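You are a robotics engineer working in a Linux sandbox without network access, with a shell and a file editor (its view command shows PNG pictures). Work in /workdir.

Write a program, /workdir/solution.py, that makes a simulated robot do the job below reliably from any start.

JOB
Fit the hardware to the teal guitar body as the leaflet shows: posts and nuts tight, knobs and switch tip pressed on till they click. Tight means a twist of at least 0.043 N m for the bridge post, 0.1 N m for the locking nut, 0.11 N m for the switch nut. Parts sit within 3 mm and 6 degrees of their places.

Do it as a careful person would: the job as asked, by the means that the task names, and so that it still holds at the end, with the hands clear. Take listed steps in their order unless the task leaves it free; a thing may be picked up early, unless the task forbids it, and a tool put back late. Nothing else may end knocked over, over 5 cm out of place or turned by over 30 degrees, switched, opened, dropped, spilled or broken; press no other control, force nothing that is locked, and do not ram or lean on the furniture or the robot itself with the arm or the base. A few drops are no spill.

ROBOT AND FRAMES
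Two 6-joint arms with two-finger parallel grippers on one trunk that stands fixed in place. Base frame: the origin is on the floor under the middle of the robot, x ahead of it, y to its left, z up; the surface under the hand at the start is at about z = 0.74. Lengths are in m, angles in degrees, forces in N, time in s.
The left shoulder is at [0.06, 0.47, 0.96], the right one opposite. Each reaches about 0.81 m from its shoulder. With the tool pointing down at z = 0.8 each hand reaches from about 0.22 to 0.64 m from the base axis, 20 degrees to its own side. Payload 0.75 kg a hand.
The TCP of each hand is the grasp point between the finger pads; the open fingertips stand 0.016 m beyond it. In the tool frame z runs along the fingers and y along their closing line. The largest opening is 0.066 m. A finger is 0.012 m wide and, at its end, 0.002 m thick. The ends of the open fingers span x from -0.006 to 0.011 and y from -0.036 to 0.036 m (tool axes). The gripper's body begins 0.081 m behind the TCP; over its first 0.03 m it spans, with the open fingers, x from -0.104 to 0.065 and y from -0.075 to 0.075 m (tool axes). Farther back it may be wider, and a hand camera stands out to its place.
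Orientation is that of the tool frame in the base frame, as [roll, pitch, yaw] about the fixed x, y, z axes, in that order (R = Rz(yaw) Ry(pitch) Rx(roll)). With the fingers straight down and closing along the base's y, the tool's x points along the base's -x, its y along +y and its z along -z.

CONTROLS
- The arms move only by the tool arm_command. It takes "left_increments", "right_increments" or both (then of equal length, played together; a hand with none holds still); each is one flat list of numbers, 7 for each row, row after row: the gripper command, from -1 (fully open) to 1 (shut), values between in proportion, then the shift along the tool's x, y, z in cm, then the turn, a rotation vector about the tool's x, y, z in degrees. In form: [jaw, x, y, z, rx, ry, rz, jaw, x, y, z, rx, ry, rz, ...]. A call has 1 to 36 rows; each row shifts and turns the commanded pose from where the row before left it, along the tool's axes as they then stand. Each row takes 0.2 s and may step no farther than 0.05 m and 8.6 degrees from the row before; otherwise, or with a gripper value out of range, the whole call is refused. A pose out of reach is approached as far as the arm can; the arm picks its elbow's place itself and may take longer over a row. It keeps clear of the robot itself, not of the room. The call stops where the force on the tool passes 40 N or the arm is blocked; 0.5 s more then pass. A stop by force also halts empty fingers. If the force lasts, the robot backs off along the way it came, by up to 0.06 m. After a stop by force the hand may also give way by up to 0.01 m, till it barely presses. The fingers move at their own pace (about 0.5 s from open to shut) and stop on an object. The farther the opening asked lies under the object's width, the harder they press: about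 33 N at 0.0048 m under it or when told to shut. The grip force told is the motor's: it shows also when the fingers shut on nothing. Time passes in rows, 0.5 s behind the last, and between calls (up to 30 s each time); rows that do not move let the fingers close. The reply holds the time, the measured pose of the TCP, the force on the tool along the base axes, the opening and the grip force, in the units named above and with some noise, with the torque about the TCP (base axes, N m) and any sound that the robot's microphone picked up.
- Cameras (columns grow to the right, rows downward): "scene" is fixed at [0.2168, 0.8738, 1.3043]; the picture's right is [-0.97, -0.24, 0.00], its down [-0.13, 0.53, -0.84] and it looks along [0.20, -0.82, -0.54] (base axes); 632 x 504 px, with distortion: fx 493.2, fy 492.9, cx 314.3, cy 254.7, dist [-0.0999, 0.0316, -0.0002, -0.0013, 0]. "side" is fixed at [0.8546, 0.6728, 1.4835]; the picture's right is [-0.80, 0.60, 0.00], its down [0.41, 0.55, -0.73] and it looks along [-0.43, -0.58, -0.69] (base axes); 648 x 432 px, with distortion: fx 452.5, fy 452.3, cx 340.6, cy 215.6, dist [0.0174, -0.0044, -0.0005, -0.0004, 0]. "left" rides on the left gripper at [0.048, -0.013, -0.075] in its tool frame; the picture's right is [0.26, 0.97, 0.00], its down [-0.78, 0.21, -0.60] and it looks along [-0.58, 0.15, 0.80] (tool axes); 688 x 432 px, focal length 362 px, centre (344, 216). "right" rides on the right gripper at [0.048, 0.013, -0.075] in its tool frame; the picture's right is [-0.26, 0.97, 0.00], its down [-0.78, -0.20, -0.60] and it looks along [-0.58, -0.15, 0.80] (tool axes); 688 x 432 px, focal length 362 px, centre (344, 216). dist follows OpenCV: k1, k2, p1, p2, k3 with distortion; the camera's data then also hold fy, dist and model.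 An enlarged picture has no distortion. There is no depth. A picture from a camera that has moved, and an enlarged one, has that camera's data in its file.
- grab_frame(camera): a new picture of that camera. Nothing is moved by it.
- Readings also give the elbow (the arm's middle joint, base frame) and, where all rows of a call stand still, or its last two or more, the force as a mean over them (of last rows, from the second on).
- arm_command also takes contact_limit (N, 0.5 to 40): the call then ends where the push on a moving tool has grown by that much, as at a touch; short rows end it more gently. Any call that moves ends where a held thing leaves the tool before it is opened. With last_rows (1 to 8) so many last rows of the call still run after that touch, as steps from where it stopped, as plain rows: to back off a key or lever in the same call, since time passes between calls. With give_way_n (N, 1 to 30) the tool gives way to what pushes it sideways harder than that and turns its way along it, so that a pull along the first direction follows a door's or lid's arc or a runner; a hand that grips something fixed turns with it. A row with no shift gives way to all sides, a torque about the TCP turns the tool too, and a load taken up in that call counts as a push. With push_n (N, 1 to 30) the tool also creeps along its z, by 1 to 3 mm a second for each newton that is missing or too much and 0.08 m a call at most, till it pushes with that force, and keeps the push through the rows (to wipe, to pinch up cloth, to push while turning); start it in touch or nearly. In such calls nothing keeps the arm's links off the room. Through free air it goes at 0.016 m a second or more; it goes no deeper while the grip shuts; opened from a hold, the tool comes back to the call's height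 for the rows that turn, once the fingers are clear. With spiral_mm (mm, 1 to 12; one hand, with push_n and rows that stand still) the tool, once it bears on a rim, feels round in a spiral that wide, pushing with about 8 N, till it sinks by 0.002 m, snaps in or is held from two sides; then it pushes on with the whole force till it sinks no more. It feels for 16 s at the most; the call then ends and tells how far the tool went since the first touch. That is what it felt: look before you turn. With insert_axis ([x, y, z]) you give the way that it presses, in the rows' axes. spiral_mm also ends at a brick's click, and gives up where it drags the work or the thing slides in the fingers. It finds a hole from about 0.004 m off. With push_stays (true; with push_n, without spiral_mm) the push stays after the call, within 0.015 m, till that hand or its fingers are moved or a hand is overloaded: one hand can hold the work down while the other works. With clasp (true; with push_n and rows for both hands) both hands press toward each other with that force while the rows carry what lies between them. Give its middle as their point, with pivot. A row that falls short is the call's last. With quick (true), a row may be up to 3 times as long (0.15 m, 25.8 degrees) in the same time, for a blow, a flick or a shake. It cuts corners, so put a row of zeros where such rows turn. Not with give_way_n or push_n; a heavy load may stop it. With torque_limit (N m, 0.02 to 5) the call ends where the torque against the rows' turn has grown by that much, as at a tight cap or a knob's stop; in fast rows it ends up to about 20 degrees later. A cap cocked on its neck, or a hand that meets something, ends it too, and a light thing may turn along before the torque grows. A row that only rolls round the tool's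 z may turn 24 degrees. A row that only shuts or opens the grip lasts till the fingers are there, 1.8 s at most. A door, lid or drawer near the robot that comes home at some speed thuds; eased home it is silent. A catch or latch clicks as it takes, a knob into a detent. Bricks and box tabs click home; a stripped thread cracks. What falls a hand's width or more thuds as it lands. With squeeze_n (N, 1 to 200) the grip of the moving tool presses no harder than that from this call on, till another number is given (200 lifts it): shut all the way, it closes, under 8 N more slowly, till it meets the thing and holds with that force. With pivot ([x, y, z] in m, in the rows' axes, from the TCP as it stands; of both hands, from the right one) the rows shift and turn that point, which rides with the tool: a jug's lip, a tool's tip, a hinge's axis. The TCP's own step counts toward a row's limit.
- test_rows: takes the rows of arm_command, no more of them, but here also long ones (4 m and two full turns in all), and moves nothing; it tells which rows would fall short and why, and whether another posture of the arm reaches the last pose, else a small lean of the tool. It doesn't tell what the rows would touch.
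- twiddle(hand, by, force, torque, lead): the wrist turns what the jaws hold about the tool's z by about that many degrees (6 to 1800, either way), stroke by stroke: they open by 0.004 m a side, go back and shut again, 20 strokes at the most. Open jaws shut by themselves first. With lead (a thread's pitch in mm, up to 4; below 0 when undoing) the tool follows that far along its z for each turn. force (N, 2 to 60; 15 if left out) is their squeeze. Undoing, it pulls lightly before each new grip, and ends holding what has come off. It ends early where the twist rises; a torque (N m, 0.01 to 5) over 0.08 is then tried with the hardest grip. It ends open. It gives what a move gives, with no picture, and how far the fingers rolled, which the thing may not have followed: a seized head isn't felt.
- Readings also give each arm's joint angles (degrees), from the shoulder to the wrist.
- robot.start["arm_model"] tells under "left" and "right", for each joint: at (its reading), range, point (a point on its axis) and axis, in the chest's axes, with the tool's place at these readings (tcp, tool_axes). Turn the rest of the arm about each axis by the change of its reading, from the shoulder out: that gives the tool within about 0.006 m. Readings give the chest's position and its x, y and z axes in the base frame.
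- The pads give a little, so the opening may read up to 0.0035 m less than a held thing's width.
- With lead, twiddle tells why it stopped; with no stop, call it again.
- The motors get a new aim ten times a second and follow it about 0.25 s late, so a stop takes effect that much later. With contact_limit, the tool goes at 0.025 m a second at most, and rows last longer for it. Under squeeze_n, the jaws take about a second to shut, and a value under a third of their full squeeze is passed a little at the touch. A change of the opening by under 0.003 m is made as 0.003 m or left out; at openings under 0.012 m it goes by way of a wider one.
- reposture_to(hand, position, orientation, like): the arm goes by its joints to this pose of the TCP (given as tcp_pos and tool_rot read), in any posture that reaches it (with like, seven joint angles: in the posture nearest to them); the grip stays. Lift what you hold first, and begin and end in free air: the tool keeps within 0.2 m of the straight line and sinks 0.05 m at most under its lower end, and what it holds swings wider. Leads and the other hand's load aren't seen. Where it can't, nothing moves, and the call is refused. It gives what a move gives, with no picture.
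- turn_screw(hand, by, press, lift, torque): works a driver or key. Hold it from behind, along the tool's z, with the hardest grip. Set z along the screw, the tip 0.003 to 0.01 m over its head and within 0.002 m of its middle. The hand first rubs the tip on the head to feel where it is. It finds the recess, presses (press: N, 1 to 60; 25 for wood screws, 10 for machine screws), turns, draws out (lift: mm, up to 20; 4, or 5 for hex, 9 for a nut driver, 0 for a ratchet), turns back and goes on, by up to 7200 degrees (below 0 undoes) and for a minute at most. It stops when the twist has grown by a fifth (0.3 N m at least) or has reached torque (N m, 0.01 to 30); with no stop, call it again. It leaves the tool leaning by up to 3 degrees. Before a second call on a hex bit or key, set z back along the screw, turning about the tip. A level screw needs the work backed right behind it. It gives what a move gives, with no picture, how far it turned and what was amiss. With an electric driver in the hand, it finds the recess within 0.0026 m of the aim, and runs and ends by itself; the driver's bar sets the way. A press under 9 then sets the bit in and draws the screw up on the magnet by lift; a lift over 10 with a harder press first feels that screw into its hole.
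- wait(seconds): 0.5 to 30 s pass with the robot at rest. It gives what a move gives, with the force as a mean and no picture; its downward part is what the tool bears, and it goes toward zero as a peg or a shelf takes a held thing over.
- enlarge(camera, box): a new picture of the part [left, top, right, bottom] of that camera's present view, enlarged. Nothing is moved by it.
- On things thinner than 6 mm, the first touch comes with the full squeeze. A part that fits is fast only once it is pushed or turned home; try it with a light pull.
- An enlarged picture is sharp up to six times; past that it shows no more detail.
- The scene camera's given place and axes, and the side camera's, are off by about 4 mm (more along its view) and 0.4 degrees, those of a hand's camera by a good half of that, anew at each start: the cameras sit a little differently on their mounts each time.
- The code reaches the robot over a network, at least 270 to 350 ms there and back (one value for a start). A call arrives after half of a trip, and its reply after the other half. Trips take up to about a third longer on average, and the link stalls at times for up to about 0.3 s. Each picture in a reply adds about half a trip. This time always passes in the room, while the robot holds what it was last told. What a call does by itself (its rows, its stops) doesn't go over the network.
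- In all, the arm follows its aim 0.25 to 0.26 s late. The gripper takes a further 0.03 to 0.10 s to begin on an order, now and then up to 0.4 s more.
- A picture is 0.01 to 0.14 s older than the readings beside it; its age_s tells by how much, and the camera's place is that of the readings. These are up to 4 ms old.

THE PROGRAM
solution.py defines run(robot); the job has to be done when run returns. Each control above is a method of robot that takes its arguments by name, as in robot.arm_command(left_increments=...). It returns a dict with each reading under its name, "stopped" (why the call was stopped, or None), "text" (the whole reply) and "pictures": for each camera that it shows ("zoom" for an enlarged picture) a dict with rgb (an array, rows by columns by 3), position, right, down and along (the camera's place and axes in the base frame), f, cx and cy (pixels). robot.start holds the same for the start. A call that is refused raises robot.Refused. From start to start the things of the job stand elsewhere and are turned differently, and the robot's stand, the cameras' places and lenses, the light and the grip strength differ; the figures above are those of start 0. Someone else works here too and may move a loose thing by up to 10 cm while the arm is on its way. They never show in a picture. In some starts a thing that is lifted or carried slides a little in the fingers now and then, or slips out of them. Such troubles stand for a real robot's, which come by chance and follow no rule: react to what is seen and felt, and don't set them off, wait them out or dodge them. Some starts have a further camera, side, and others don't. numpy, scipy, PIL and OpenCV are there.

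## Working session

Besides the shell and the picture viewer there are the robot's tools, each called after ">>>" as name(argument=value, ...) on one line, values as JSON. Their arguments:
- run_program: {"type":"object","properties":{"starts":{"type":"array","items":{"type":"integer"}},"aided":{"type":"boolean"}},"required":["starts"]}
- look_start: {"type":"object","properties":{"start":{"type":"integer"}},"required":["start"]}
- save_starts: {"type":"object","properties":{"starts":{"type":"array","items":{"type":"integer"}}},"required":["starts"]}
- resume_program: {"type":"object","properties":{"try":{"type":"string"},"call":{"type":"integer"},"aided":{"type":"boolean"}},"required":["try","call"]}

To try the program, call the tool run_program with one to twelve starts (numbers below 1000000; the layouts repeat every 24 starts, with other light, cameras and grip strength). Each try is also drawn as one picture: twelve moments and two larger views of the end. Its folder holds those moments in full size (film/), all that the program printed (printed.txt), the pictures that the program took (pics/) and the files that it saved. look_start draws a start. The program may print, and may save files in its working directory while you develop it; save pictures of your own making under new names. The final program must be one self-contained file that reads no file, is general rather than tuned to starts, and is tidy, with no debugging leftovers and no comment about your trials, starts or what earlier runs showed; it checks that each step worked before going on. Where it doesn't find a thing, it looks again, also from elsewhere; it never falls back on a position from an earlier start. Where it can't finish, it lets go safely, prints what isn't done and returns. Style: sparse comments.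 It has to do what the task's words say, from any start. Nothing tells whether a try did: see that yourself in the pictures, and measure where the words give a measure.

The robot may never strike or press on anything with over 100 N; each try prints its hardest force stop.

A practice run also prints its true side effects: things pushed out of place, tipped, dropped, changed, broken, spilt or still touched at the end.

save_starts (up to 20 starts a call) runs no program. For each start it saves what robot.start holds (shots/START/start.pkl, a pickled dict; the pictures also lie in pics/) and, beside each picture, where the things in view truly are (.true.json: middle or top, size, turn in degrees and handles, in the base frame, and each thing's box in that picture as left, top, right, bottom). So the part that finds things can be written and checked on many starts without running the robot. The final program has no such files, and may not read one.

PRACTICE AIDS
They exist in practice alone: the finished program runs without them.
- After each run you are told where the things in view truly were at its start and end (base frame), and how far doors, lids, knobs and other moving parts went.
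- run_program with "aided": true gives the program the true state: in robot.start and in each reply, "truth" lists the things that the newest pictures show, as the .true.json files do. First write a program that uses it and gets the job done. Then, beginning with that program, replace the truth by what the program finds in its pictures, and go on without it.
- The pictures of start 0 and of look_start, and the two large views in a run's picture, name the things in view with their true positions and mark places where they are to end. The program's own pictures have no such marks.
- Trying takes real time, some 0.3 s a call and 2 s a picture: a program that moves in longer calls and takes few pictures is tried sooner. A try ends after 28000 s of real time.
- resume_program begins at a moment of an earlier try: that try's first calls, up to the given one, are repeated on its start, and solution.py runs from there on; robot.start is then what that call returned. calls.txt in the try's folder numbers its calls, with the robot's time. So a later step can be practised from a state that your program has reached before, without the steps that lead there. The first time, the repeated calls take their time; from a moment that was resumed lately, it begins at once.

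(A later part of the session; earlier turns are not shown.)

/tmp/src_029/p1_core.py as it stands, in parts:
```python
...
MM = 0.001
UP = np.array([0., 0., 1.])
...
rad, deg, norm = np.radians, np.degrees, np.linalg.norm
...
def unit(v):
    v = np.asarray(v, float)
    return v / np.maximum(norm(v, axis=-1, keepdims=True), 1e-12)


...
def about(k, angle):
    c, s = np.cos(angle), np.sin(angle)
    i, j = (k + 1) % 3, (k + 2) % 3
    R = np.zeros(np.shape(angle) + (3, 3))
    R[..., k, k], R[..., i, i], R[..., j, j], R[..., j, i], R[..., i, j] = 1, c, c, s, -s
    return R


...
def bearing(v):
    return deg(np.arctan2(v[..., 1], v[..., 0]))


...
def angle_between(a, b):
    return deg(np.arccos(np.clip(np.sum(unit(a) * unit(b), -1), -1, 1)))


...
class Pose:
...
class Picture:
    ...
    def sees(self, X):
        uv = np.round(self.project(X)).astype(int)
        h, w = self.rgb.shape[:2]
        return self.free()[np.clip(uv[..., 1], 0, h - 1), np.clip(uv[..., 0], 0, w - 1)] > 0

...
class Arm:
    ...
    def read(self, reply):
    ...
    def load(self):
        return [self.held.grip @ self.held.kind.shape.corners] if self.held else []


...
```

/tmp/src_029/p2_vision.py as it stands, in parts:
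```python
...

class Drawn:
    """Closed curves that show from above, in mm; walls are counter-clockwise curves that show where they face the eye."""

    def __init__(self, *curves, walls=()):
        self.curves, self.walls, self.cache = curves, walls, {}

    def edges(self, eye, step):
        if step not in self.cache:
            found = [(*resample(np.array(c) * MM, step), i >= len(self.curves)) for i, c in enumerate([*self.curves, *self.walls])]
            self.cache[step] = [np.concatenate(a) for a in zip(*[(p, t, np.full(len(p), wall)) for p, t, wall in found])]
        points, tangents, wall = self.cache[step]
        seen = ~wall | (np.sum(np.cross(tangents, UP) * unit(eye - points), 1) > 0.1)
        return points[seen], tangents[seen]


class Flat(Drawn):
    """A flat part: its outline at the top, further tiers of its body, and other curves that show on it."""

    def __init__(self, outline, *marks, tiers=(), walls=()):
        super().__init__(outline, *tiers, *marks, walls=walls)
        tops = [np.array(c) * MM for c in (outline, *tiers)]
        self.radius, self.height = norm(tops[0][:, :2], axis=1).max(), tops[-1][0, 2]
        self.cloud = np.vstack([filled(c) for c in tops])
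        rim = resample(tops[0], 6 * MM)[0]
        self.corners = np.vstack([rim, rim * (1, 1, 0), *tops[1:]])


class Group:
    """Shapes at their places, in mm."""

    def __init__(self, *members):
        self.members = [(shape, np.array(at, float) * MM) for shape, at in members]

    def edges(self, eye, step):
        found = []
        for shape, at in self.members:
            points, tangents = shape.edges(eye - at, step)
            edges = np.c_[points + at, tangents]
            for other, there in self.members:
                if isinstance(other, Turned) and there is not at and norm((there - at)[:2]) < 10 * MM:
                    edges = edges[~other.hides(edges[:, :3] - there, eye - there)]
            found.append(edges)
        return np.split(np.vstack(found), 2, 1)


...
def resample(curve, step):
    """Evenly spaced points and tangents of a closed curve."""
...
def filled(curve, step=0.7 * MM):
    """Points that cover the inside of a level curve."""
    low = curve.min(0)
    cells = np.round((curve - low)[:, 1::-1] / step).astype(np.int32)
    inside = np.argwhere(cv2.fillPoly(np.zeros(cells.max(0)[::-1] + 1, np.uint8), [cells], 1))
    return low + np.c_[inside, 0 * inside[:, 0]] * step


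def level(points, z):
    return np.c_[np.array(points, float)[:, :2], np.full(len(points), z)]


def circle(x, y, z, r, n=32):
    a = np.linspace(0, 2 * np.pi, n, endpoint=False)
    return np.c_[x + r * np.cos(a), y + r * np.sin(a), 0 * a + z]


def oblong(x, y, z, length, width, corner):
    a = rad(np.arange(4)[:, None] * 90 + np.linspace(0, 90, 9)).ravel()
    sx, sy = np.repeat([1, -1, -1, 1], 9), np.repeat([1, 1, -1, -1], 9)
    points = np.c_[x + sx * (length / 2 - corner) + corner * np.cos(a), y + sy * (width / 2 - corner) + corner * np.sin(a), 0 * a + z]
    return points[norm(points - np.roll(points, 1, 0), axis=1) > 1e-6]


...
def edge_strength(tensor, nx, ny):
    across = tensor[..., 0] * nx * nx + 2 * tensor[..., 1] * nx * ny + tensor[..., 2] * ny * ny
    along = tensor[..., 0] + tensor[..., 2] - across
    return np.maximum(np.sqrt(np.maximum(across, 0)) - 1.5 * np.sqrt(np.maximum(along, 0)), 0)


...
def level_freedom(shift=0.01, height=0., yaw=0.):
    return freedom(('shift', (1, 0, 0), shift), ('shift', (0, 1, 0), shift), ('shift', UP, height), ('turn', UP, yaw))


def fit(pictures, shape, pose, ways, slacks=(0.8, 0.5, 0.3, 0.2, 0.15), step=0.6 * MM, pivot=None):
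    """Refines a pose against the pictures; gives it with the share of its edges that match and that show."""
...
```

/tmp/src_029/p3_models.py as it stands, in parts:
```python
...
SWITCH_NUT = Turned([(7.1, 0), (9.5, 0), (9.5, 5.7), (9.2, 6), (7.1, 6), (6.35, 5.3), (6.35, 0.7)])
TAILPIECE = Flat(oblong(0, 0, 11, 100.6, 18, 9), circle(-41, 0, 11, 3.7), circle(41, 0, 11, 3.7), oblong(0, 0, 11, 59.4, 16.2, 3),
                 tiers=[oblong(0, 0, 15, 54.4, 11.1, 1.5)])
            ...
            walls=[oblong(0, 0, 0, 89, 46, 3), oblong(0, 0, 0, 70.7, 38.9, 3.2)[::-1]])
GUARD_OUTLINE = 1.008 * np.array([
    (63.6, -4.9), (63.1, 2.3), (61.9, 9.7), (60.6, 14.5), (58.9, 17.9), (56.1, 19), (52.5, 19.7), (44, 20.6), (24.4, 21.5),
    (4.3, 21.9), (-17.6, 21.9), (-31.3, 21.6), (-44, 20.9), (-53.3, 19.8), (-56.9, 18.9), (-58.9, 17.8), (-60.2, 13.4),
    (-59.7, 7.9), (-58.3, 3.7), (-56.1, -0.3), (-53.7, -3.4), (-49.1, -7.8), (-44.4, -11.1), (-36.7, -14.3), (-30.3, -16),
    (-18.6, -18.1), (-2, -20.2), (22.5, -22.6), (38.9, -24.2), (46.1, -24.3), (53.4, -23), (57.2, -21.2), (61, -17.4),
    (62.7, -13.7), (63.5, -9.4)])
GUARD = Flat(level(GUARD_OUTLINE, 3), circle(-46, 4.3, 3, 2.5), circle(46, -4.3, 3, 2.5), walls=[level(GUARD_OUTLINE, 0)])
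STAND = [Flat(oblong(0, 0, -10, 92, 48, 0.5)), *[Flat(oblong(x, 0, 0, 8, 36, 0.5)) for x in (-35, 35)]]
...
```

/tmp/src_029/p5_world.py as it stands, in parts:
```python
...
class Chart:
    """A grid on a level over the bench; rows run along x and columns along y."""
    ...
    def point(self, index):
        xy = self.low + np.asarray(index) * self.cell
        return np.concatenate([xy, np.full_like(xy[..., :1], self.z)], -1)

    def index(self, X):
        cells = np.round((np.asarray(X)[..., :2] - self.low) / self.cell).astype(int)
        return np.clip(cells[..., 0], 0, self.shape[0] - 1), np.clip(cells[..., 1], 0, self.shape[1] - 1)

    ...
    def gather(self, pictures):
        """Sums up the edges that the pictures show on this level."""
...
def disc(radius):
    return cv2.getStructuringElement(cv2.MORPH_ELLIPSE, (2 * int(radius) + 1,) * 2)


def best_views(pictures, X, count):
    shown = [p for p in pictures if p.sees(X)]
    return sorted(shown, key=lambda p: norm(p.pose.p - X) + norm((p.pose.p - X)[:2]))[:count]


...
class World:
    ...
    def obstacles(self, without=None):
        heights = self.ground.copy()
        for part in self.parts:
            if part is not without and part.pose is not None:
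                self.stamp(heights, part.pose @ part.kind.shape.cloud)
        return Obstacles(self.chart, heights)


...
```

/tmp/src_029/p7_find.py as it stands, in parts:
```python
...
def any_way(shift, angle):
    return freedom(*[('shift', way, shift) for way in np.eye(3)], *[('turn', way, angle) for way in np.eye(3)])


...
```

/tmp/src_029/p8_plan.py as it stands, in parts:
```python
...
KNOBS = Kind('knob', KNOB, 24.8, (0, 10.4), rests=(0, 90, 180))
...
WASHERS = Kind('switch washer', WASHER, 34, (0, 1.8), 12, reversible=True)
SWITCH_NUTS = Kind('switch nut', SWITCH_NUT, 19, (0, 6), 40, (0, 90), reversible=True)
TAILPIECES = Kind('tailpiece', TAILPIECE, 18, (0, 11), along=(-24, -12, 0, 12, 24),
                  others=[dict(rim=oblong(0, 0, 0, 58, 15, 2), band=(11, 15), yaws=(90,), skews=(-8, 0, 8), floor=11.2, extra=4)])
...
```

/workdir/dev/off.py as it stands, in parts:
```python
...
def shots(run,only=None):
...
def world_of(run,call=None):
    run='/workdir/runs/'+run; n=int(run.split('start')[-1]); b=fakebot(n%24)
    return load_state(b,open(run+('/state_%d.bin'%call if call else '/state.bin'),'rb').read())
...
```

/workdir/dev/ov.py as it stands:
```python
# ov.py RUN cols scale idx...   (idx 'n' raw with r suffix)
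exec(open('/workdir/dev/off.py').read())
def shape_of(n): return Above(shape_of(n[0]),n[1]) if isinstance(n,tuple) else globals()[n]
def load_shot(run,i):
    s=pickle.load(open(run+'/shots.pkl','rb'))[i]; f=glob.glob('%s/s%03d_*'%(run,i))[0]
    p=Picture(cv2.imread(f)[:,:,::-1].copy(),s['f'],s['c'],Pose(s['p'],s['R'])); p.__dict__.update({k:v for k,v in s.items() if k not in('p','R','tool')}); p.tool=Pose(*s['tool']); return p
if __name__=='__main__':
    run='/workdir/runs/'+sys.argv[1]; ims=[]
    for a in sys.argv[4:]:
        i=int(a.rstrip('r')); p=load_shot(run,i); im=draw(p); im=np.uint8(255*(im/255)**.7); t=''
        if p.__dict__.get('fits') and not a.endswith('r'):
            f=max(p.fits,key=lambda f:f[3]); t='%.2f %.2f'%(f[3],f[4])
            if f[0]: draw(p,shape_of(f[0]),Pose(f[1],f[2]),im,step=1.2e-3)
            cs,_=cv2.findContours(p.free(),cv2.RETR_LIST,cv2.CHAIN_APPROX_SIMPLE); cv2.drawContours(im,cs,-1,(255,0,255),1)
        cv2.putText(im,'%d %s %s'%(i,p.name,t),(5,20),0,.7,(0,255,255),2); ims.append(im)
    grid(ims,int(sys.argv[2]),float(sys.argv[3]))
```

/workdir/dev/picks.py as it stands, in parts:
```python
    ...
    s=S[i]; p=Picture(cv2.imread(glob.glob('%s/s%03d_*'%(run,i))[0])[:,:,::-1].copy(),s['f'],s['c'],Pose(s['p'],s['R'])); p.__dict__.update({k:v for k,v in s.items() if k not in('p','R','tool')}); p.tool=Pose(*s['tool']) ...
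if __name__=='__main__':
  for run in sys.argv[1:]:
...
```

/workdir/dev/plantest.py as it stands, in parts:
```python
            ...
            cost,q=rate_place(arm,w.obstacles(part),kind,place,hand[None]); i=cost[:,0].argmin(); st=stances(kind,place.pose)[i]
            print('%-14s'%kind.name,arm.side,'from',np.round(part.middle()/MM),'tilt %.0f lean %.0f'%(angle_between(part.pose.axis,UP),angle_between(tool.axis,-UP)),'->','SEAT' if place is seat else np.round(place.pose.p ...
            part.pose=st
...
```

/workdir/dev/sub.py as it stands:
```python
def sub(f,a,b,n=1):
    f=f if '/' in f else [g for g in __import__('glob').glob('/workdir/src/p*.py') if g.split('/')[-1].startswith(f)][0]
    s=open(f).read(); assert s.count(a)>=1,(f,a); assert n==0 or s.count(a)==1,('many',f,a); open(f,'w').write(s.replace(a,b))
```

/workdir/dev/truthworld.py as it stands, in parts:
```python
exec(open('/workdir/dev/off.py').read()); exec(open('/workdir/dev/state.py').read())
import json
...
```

View /workdir/pics/t2.png

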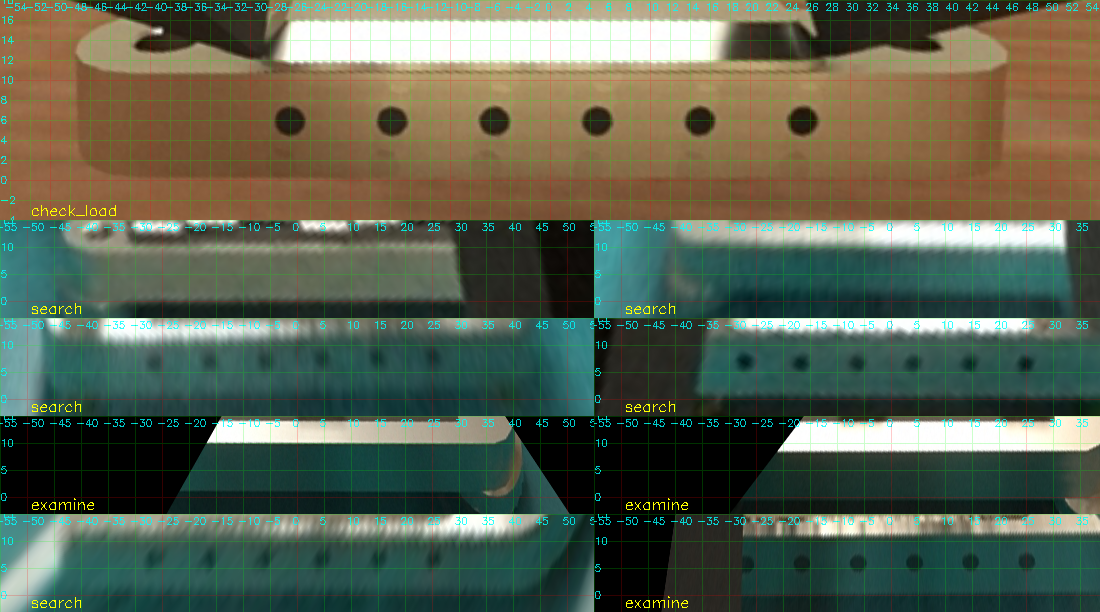

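```bash
cd /workdir; cat > /tmp/e.py <<'E'
exec(open('/workdir/dev/sub.py').read())
s=open('src/p2_vision.py').read()
a=s.index('class Drawn:'); b=s.index('class Group:')
s=s[:a]+'''class Drawn:
    """Closed curves that show from above, in mm."""

    def __init__(self, *curves):
        self.curves, self.cache = curves, {}

    def edges(self, eye, step):
        if step not in self.cache:
            self.cache[step] = np.hstack([resample(np.array(c) * MM, step) for c in self.curves])
        return self.cache[step]


class Flat(Drawn):
    """A flat thing: its outline at the top, further tiers of its body, and other curves that show on it."""

    def __init__(self, outline, *marks, tiers=()):
        super().__init__(outline, *tiers, *marks)
        self.tops = [np.array(c) * MM for c in (outline, *tiers)]
        self.radius, self.height = norm(self.tops[0][:, :2], axis=1).max(), self.tops[-1][0, 2]
        self.cloud = np.vstack([filled(c) for c in self.tops])


class Plate(Flat):
    """A flat part as it shows from any side; a wall's far rim shows where it faces the eye by more than glance."""

    def __init__(self, outline, *marks, tiers=(), holes=(), windows=(), dots=(), glance=0.65):
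        super().__init__(outline, *holes, *windows, *marks, tiers=tiers)
        self.faces = [(c, UP, i <= len(tiers)) for i, c in enumerate(self.curves)] + [(level(c, 0), -UP, False) for c in holes]
        self.faces += [(level(c, 0), -UP, True) for c in (outline, *[w[::-1] for w in windows])]
        self.faces += [(c * (1, side, 1), (0, side, 0), False) for c in dots for side in (1, -1)]
        self.glance, self.rim, rim = glance, resample(self.tops[0], 0.7 * MM), resample(self.tops[0], 6 * MM)[0]
        self.cloud = np.vstack([self.cloud, filled(level(self.tops[0], 0)), *[level(self.rim[0], z) for z in np.arange(0, rim[0, 2], 0.7 * MM)]])
        self.corners = np.vstack([rim, level(rim, 0), *[resample(c, 6 * MM)[0] for c in self.tops[1:]]])

    def edges(self, eye, step):
        if step not in self.cache:
            found = [(*resample(np.array(c) * MM, step), face, wall) for c, face, wall in self.faces]
            self.cache[step] = np.hstack([(p, t, 0 * p + face, np.cross(t, UP) * wall) for p, t, face, wall in found])
        points, _, face, wall = edges = self.cache[step]
        view = unit(eye - points)
        seen = (np.sum(face * view, 1) > 0.3 * (face[:, 2] == 0)) | (np.sum(wall * view, 1) > self.glance)
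        rim, view = self.rim[0], unit(eye - self.rim[0])
        facing = np.sum(self.rim[1][:, ::-1][:, 1:] * (1, -1) * view[:, :2], 1) > 0
        ends = rim[(facing != np.roll(facing, 1)) & (abs(view[:, 2]) < np.sqrt(1 - self.glance ** 2))]
        upright = (ends * (1, 1, 0) + np.arange(step / 2, rim[0, 2], step)[:, None, None] * UP).reshape(-1, 3)
        return np.hstack([edges[:2, seen], (upright, 0 * upright + UP)])


'''+s[b:]
open('src/p2_vision.py','w').write(s)
s=open('src/p3_models.py').read()
a=s.index('TAILPIECE = '); b=s.index('GUARD_OUTLINE = ')
s=s[:a]+'''TAILPIECE = Plate(oblong(0, 0, 11, 100.6, 18, 9), oblong(0, 0, 11, 59.4, 16.2, 3), tiers=[oblong(0, 0, 15, 54.4, 11.1, 1.5)],
                  holes=[circle(x, 0, 11, 3.7) for x in (-41, 41)], dots=[circle(10.35 * i - 25.9, 6, 9, 1.5)[:, [0, 2, 1]] for i in range(6)])
BRIDGE = Plate(oblong(0, 0, 9, 86.6, 13.7, 6.85), oblong(0, 0, 9, 62.6, 8.8, 0.01),
               *[oblong(10.4 * i - 26, 2.1 - 2.1 * (i % 3), 12, 8.6, 2.8, 0.3) for i in range(6)], holes=[circle(x, 0, 9, 2.6) for x in (-37, 37)])
PICKUP = Plate(oblong(0, 0, 25.2, 70, 38, 3), *[circle(10.2 * i - 25.5, y, 26, 2.3) for i in range(6) for y in (-9, 9)],
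               tiers=[oblong(0, 0, 26, 68.4, 36.4, 2.5)])
RING = Plate(oblong(0, 0, 8, 89, 46, 3), oblong(0, 0, 8, 72, 40.2, 3.5), windows=[oblong(0, 0, 7.3, 70.7, 38.9, 3.2)], glance=0.1)
'''+s[b:]
s=s.replace("GUARD = Flat(level(GUARD_OUTLINE, 3), circle(-46, 4.3, 3, 2.5), circle(46, -4.3, 3, 2.5), walls=[level(GUARD_OUTLINE, 0)])","GUARD = Plate(level(GUARD_OUTLINE, 3), holes=[circle(-46, 4.3, 3, 2.5), circle(46, -4.3, 3, 2.5)], glance=0.1)")
open('src/p3_models.py','w').write(s)
E
python /tmp/e.py; grep -n "corners" src/p[4-9A]*.py | grep -v "shape.corners\|for corners" ; cat > /tmp/a.py <<'E'
exec(open('/workdir/dev/ov.py').read().split('if __name__')[0])
old={'__name__':'x'}
for f in sorted(glob.glob('/tmp/src_029/p[123]*.py')): exec(open(f).read(),old)
best=pickle.load(open('/tmp/flats.pkl','rb'))
for k,v in best.items():
    R=[]
    for x in v[::max(1,len(v)//30)]:
        p=load_shot(x[2],x[3]); pose=Pose(x[4][1],x[4][2]); W=level_freedom(4*MM,.3*MM,6) if p.name=='spot' else any_way(1*MM,1.5)
        a=fit([p],old[k],pose,W,(.7,.5,.3,.2)); b=fit([p],globals()[k],pose,W,(.7,.5,.3,.2))
        R.append((x[0],a[1],b[1],norm(a[0].p-b[0].p)/MM))
    R=np.array(R); print(k,len(R),'match old %.2f new %.2f'%tuple(R[:,1:3].mean(0)),'worst',np.sort(R[:,2]-R[:,1])[:4],'min',R[:,1].min().round(2),R[:,2].min().round(2),'shift',np.sort(R[:,3])[-4:])
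E
OMP_NUM_THREADS=1 python /tmp/a.py
```

```text
src/p5_world.py:21:        corners = [np.stack(self.index(curve)[::-1], 1).astype(np.int32)]
src/p5_world.py:22:        mask = cv2.fillPoly(np.zeros(self.shape, np.uint8), corners, 1)
src/p5_world.py:23:        return cv2.polylines(mask, corners, True, int(margin >= 0), 1 + int(2 * abs(margin) / self.cell)) > 0
PICKUP 36 match old 0.71 new 0.71 worst [0. 0. 0. 0.] min 0.56 0.56 shift [0.   0.   0.   0.02]
RING 42 match old 0.57 new 0.57 worst [-0.01 -0.   -0.   -0.  ] min 0.47 0.47 shift [0.13 0.14 0.16 0.26]
GUARD 33 match old 0.80 new 0.80 worst [-0.01 -0.01 -0.01 -0.01] min 0.48 0.47 shift [0.02 0.02 0.03 0.06]
TAILPIECE 32 match old 0.56 new 0.56 worst [-0.01 -0.01 -0.01 -0.  ] min 0.45 0.44 shift [0.08 0.09 0.19 0.58]
BRIDGE 25 match old 0.70 new 0.70 worst [-0.01 -0.   -0.   -0.  ] min 0.61 0.61 shift [0.05 0.06 0.07 0.07]
```

```bash
cd /workdir; cat > /tmp/v.py <<'E'
exec(open('/workdir/dev/off.py').read())
def attitudes(kind, grain):
    shape=kind.shape; out=[]
    if kind.round:
        step=min(22.5,deg(2.6*grain/shape.radius)*1.3)
        for tilt in np.linspace(0,180/len(kind.sides),1+round(180/len(kind.sides)/step)):
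            out+=[about(2,a)@about(1,rad(tilt)) for a in np.linspace(0,2*np.pi,1+int(360/step*np.sin(rad(tilt))),endpoint=False)]
    else:
        step=2.2*grain/shape.radius; n=4*round(np.pi/2/(2.6*grain/max(kind.width/2,.012))/1)
        for pitch in np.arange(-5,6)*step*1.5:
            for roll in np.arange(n)*2*np.pi/n:
                out+=[about(2,a)@about(1,pitch)@about(0,roll) for a in np.arange(0,2*np.pi/kind.turns,step)]
    return np.array(out)
def volume(world,pictures,X,reach,cell,heights,mode=0):
    chart=Chart(0,cell,X[:2]-reach,X[:2]+reach)
    cells=world.chart.index(chart.point(np.dstack(np.indices(chart.shape))))
    known=cv2.dilate(heights,disc(1+cell/MM))[cells]; under=cv2.erode(heights,disc(3))[cells]
    rough=known-under>1.2*MM
    plain=~rough&(known<world.floor[cells]+MM)
    levels=np.arange(max(under.min(),world.table),min(known.max(),world.body.p[2]+.02)+.03,1.5*cell)
    V=np.zeros((8,len(levels),*chart.shape),np.float32)
    for i,chart.z in enumerate(levels):
        T=chart.gather(pictures).tensor
        for k,a in enumerate(np.arange(8)*np.pi/8):
            nx,ny=np.cos(a),np.sin(a)
            across=T[...,0]*nx*nx+2*T[...,1]*nx*ny+T[...,2]*ny*ny; along=T[...,0]+T[...,2]-across
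            V[k,i]=np.maximum(across-2*along,0) if mode==0 else edge_strength(T,nx,ny)
        V[:,i]-=cv2.blur(V[:,i].mean(0),(9,9))
        V[:,i]*=plain|(chart.z>known+cell)
        V[:,i]-=.3*(chart.z<under-2*cell)
    return chart,levels,V
def rummage(world,kind,pictures,X,reach,mode=0,bias=.05):
    shape=kind.shape; cell=np.clip(shape.radius/16,MM,3*MM); t=time.time()
    heights=world.obstacles().close
    chart,levels,V=volume(world,pictures,X,reach,cell,cv2.erode(heights,disc(1)),mode); t1=time.time()-t
    pad=int(norm(shape.corners-UP*shape.height/2,axis=1).max()/cell)+2
    V=np.pad(np.int16((V-bias)*100),((0,0),(pad,pad),(pad,pad),(pad,pad)),constant_values=-10); nz,(nx,ny)=len(levels),chart.shape
    best=np.full((nz,nx,ny),-9999,np.int16); which=np.zeros(best.shape,np.int32); A=attitudes(kind,cell)
    for j,R in enumerate(A):
        points,tangents=shape.edges(R[2]*.25,3*cell); points,tangents=(points-UP*shape.height/2)@R.T,tangents@R.T
        total=np.zeros(best.shape,np.int16); ok=abs(tangents[:,2])<.8
        for k,(x,y,z) in zip(np.round(-bearing(tangents[ok])/22.5).astype(int)%8,np.round(points[ok]/cell/(1,1,1.5)).astype(int)+pad):
            total+=V[k,z:z+nz,x:x+nx,y:y+ny]
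        m=total>best; which[m]=j; np.maximum(best,total,out=best)
    from scipy.ndimage import maximum_filter
    found=np.argwhere(best==maximum_filter(best,3)); found=found[np.argsort(-best[tuple(found.T)])][:30]
    out=[]
    for z,x,y in found:
        chart.z=levels[z]; R=A[which[z,x,y]]; out.append((best[z,x,y],Pose(chart.point((x,y))-R[:,2]*shape.height/2,R)))
    print('cell %.1f'%(cell/MM),V.shape,len(A),'%.1f+%.1fs'%(t1,time.time()-t-t1))
    return out
CASES=[('029_start30',696,TAILPIECES,(713,750),(0.438,-0.239,0.750)),('029_start44',600,TAILPIECES,(692,720),(0.475,0.029,0.799)),
 ('029_start26',1210,WASHERS,(1222,1262),(0.406,0.038,0.796)),('029_start25',1318,SWITCH_NUTS,(1375,1412),(.573,-.1245,.800)),('029_start29',1631,KNOBS,(1631,1720),(0.335,0.413,0.753))]
def case(i):
    run,call,kind,cs,X=CASES[i]; w=world_of(run,call); X=np.array(X)
    P=[p for p in shots('/workdir/runs/'+run,['search']) if cs[0]<=p.call<=cs[1]]
    if kind is not KNOBS: [p for p in w.parts if p.kind is kind][0].pose=None
    return w,kind,P,X
if __name__=='__main__':
  for i in map(int,sys.argv[2:]):
    w,kind,P,X=case(i); print(CASES[i][0],kind.name,len(P),sum(p.sees(X) for p in P))
    P=[p for p in P if norm(p.pose.p-X)<.45]
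    out=rummage(w,kind,P,X+(.02,-.02,0),.08+kind.shape.radius,int(sys.argv[1]))
    for s,pose in out[:8]:
        mid=pose@(UP*kind.shape.height/2); V=best_views(P,mid,6)
        p2,m,sh=fit(V,kind.shape,pose,any_way(3*MM,10),(2.5,1.8,1.2,.8,.6,.4)[2*kind.round:],1.5*MM,mid)
        print('  ',s,(mid-X)/MM,'tilt %.0f'%angle_between(pose.axis,UP),'->',(p2@(UP*kind.shape.height/2)-X)/MM,'tilt %.0f yaw %.0f match %.2f'%(angle_between(p2.axis,UP),bearing(p2.R[:,0]),m))
E
OMP_NUM_THREADS=1 python /tmp/v.py 0 0 1 2 3 4
```

```text
029_start30 tailpiece 8 4
cell 3.0 (8, 58, 123, 123) 2112 0.4+9.7s
   2894 [12.7   2.7  -1.47] tilt 0 -> [11.55  3.95 -0.41] tilt 18 yaw 173 match 0.40
   2282 [  57.7  -108.3    12.03] tilt 46 -> [  57.64 -109.5    12.91] tilt 49 yaw -2 match 0.59
   2218 [  48.7  -102.3    21.03] tilt 46 -> [  48.25 -103.21   21.46] tilt 49 yaw -1 match 0.57
   2186 [75.7  17.7  30.03] tilt 46 -> [75.68 17.76 30.16] tilt 40 yaw 173 match 0.15
   2148 [21.7   2.7  -1.47] tilt 46 -> [21.    3.05 -1.53] tilt 45 yaw -1 match 0.20
   2129 [-2.3   5.7   3.03] tilt 46 -> [-1.88  5.47  3.33] tilt 41 yaw -2 match 0.20
   2095 [ 57.7  -99.3   21.03] tilt 49 -> [ 57.48 -99.74  21.13] tilt 46 yaw 1 match 0.13
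   2047 [27.7   2.7  -1.47] tilt 46 -> [28.17  2.81 -2.43] tilt 46 yaw -1 match 0.19
029_start44 tailpiece 6 6
cell 3.0 (8, 58, 123, 123) 2112 0.3+7.8s
   2739 [-2.3  -0.3   8.48] tilt 45 -> [-1.29 -0.95  8.56] tilt 40 yaw 155 match 0.23
   2734 [ 3.7  -3.3   3.98] tilt 46 -> [ 2.98 -3.21  2.82] tilt 41 yaw 160 match 0.24
   2594 [-14.3    2.7   -0.52] tilt 0 -> [-13.82   2.5    0.18] tilt 2 yaw 158 match 0.37
   1873 [126.7  -72.3   12.98] tilt 49 -> [129.76 -72.41  11.11] tilt 55 yaw 73 match 0.20
   1850 [ -89.3  -126.3    -0.52] tilt 60 -> [ -90.07 -125.73   -2.55] tilt 62 yaw 97 match 0.08
   1840 [123.7  -78.3   12.98] tilt 46 -> [126.23 -79.38   9.78] tilt 52 yaw 64 match 0.17
   1804 [   0.7  -132.3    12.98] tilt 46 -> [   1.22 -130.68   13.04] tilt 43 yaw 2 match 0.11
   1757 [111.7  -81.3   26.48] tilt 45 -> [112.07 -80.86  25.57] tilt 42 yaw 62 match 0.15
029_start26 switch washer 7 4
cell 1.1 (8, 99, 219, 219) 150 6.2+8.0s
   5776 [-6.87  2.    0.3 ] tilt 13 -> [-6.5   1.64  0.28] tilt 19 yaw 102 match 0.64
   5006 [-10.06   3.06   5.08] tilt 39 -> [-9.59  2.67  4.27] tilt 38 yaw -171 match 0.29
   4678 [-18.56   7.31  19.43] tilt 13 -> [-18.13   7.35  18.77] tilt 12 yaw -103 match 0.18
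   4545 [-20.69   8.38  22.61] tilt 13 -> [-21.09   8.47  23.11] tilt 11 yaw -103 match 0.18
   2760 [-67.44  40.25  11.46] tilt 77 -> [-66.89  39.59  11.72] tilt 77 yaw 25 match 0.19
   2754 [-65.31  37.06  11.46] tilt 77 -> [-64.55  37.14  10.04] tilt 75 yaw 25 match 0.26
   2727 [-65.31  29.63  25.8 ] tilt 77 -> [-65.79  30.29  25.44] tilt 76 yaw 25 match 0.25
   2719 [-65.31  31.75  21.02] tilt 77 -> [-65.17  31.67  20.88] tilt 76 yaw 25 match 0.24
029_start25 switch nut 6 6
cell 1.0 (8, 88, 201, 201) 56 4.1+2.4s
   2145 [-6.5  -5.5   2.08] tilt 0 -> [-6.22 -5.5   1.67] tilt 2 yaw -0 match 0.47
   2142 [-5.5  -4.5   6.58] tilt 23 -> [-5.64 -4.65  6.02] tilt 20 yaw -154 match 0.31
   1756 [-62.5   39.5    9.58] tilt 90 -> [-62.26  38.8   10.34] tilt 94 yaw -96 match 0.35
   1744 [-60.5   39.5    8.08] tilt 90 -> [-59.13  38.69   9.35] tilt 94 yaw -96 match 0.35
   1627 [-62.5   40.5   17.08] tilt 90 -> [-63.04  39.99  17.52] tilt 92 yaw -100 match 0.24
   1617 [-58.5   38.5    5.08] tilt 90 -> [-58.27  37.91   6.13] tilt 93 yaw -99 match 0.30
   1594 [-63.5   38.5    5.08] tilt 90 -> [-63.94  38.15   6.19] tilt 92 yaw -81 match 0.23
   1544 [-40.5   55.5    6.58] tilt 68 -> [-41.21  56.61   5.68] tilt 72 yaw 0 match 0.23
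029_start29 knob 36 4
cell 1.0 (8, 59, 217, 217) 182 2.9+3.3s
   3408 [ 6.6  -4.4  -1.34] tilt 30 -> [ 6.76 -4.35 -0.79] tilt 33 yaw 90 match 0.70
   2091 [-42.4    6.6    7.66] tilt 90 -> [-42.14   6.86   7.84] tilt 88 yaw 0 match 0.23
   2086 [-23.4   -0.4    3.16] tilt 90 -> [-23.9   0.    3. ] tilt 94 yaw 90 match 0.21
   2065 [-42.4  -29.4    6.16] tilt 90 -> [-42.31 -28.67   6.76] tilt 88 yaw 0 match 0.37
   2060 [-41.4  -26.4    0.16] tilt 90 -> [-41.35 -25.85   0.58] tilt 88 yaw 1 match 0.38
   2049 [-42.4    4.6   10.66] tilt 90 -> [-42.8    5.59  11.47] tilt 85 yaw 1 match 0.35
   2041 [-43.4  -35.4   13.66] tilt 90 -> [-43.86 -34.46  14.61] tilt 85 yaw -0 match 0.45
   2038 [-43.4  -37.4   13.66] tilt 90 -> [-43.8  -36.61  14.66] tilt 85 yaw -0 match 0.42
```

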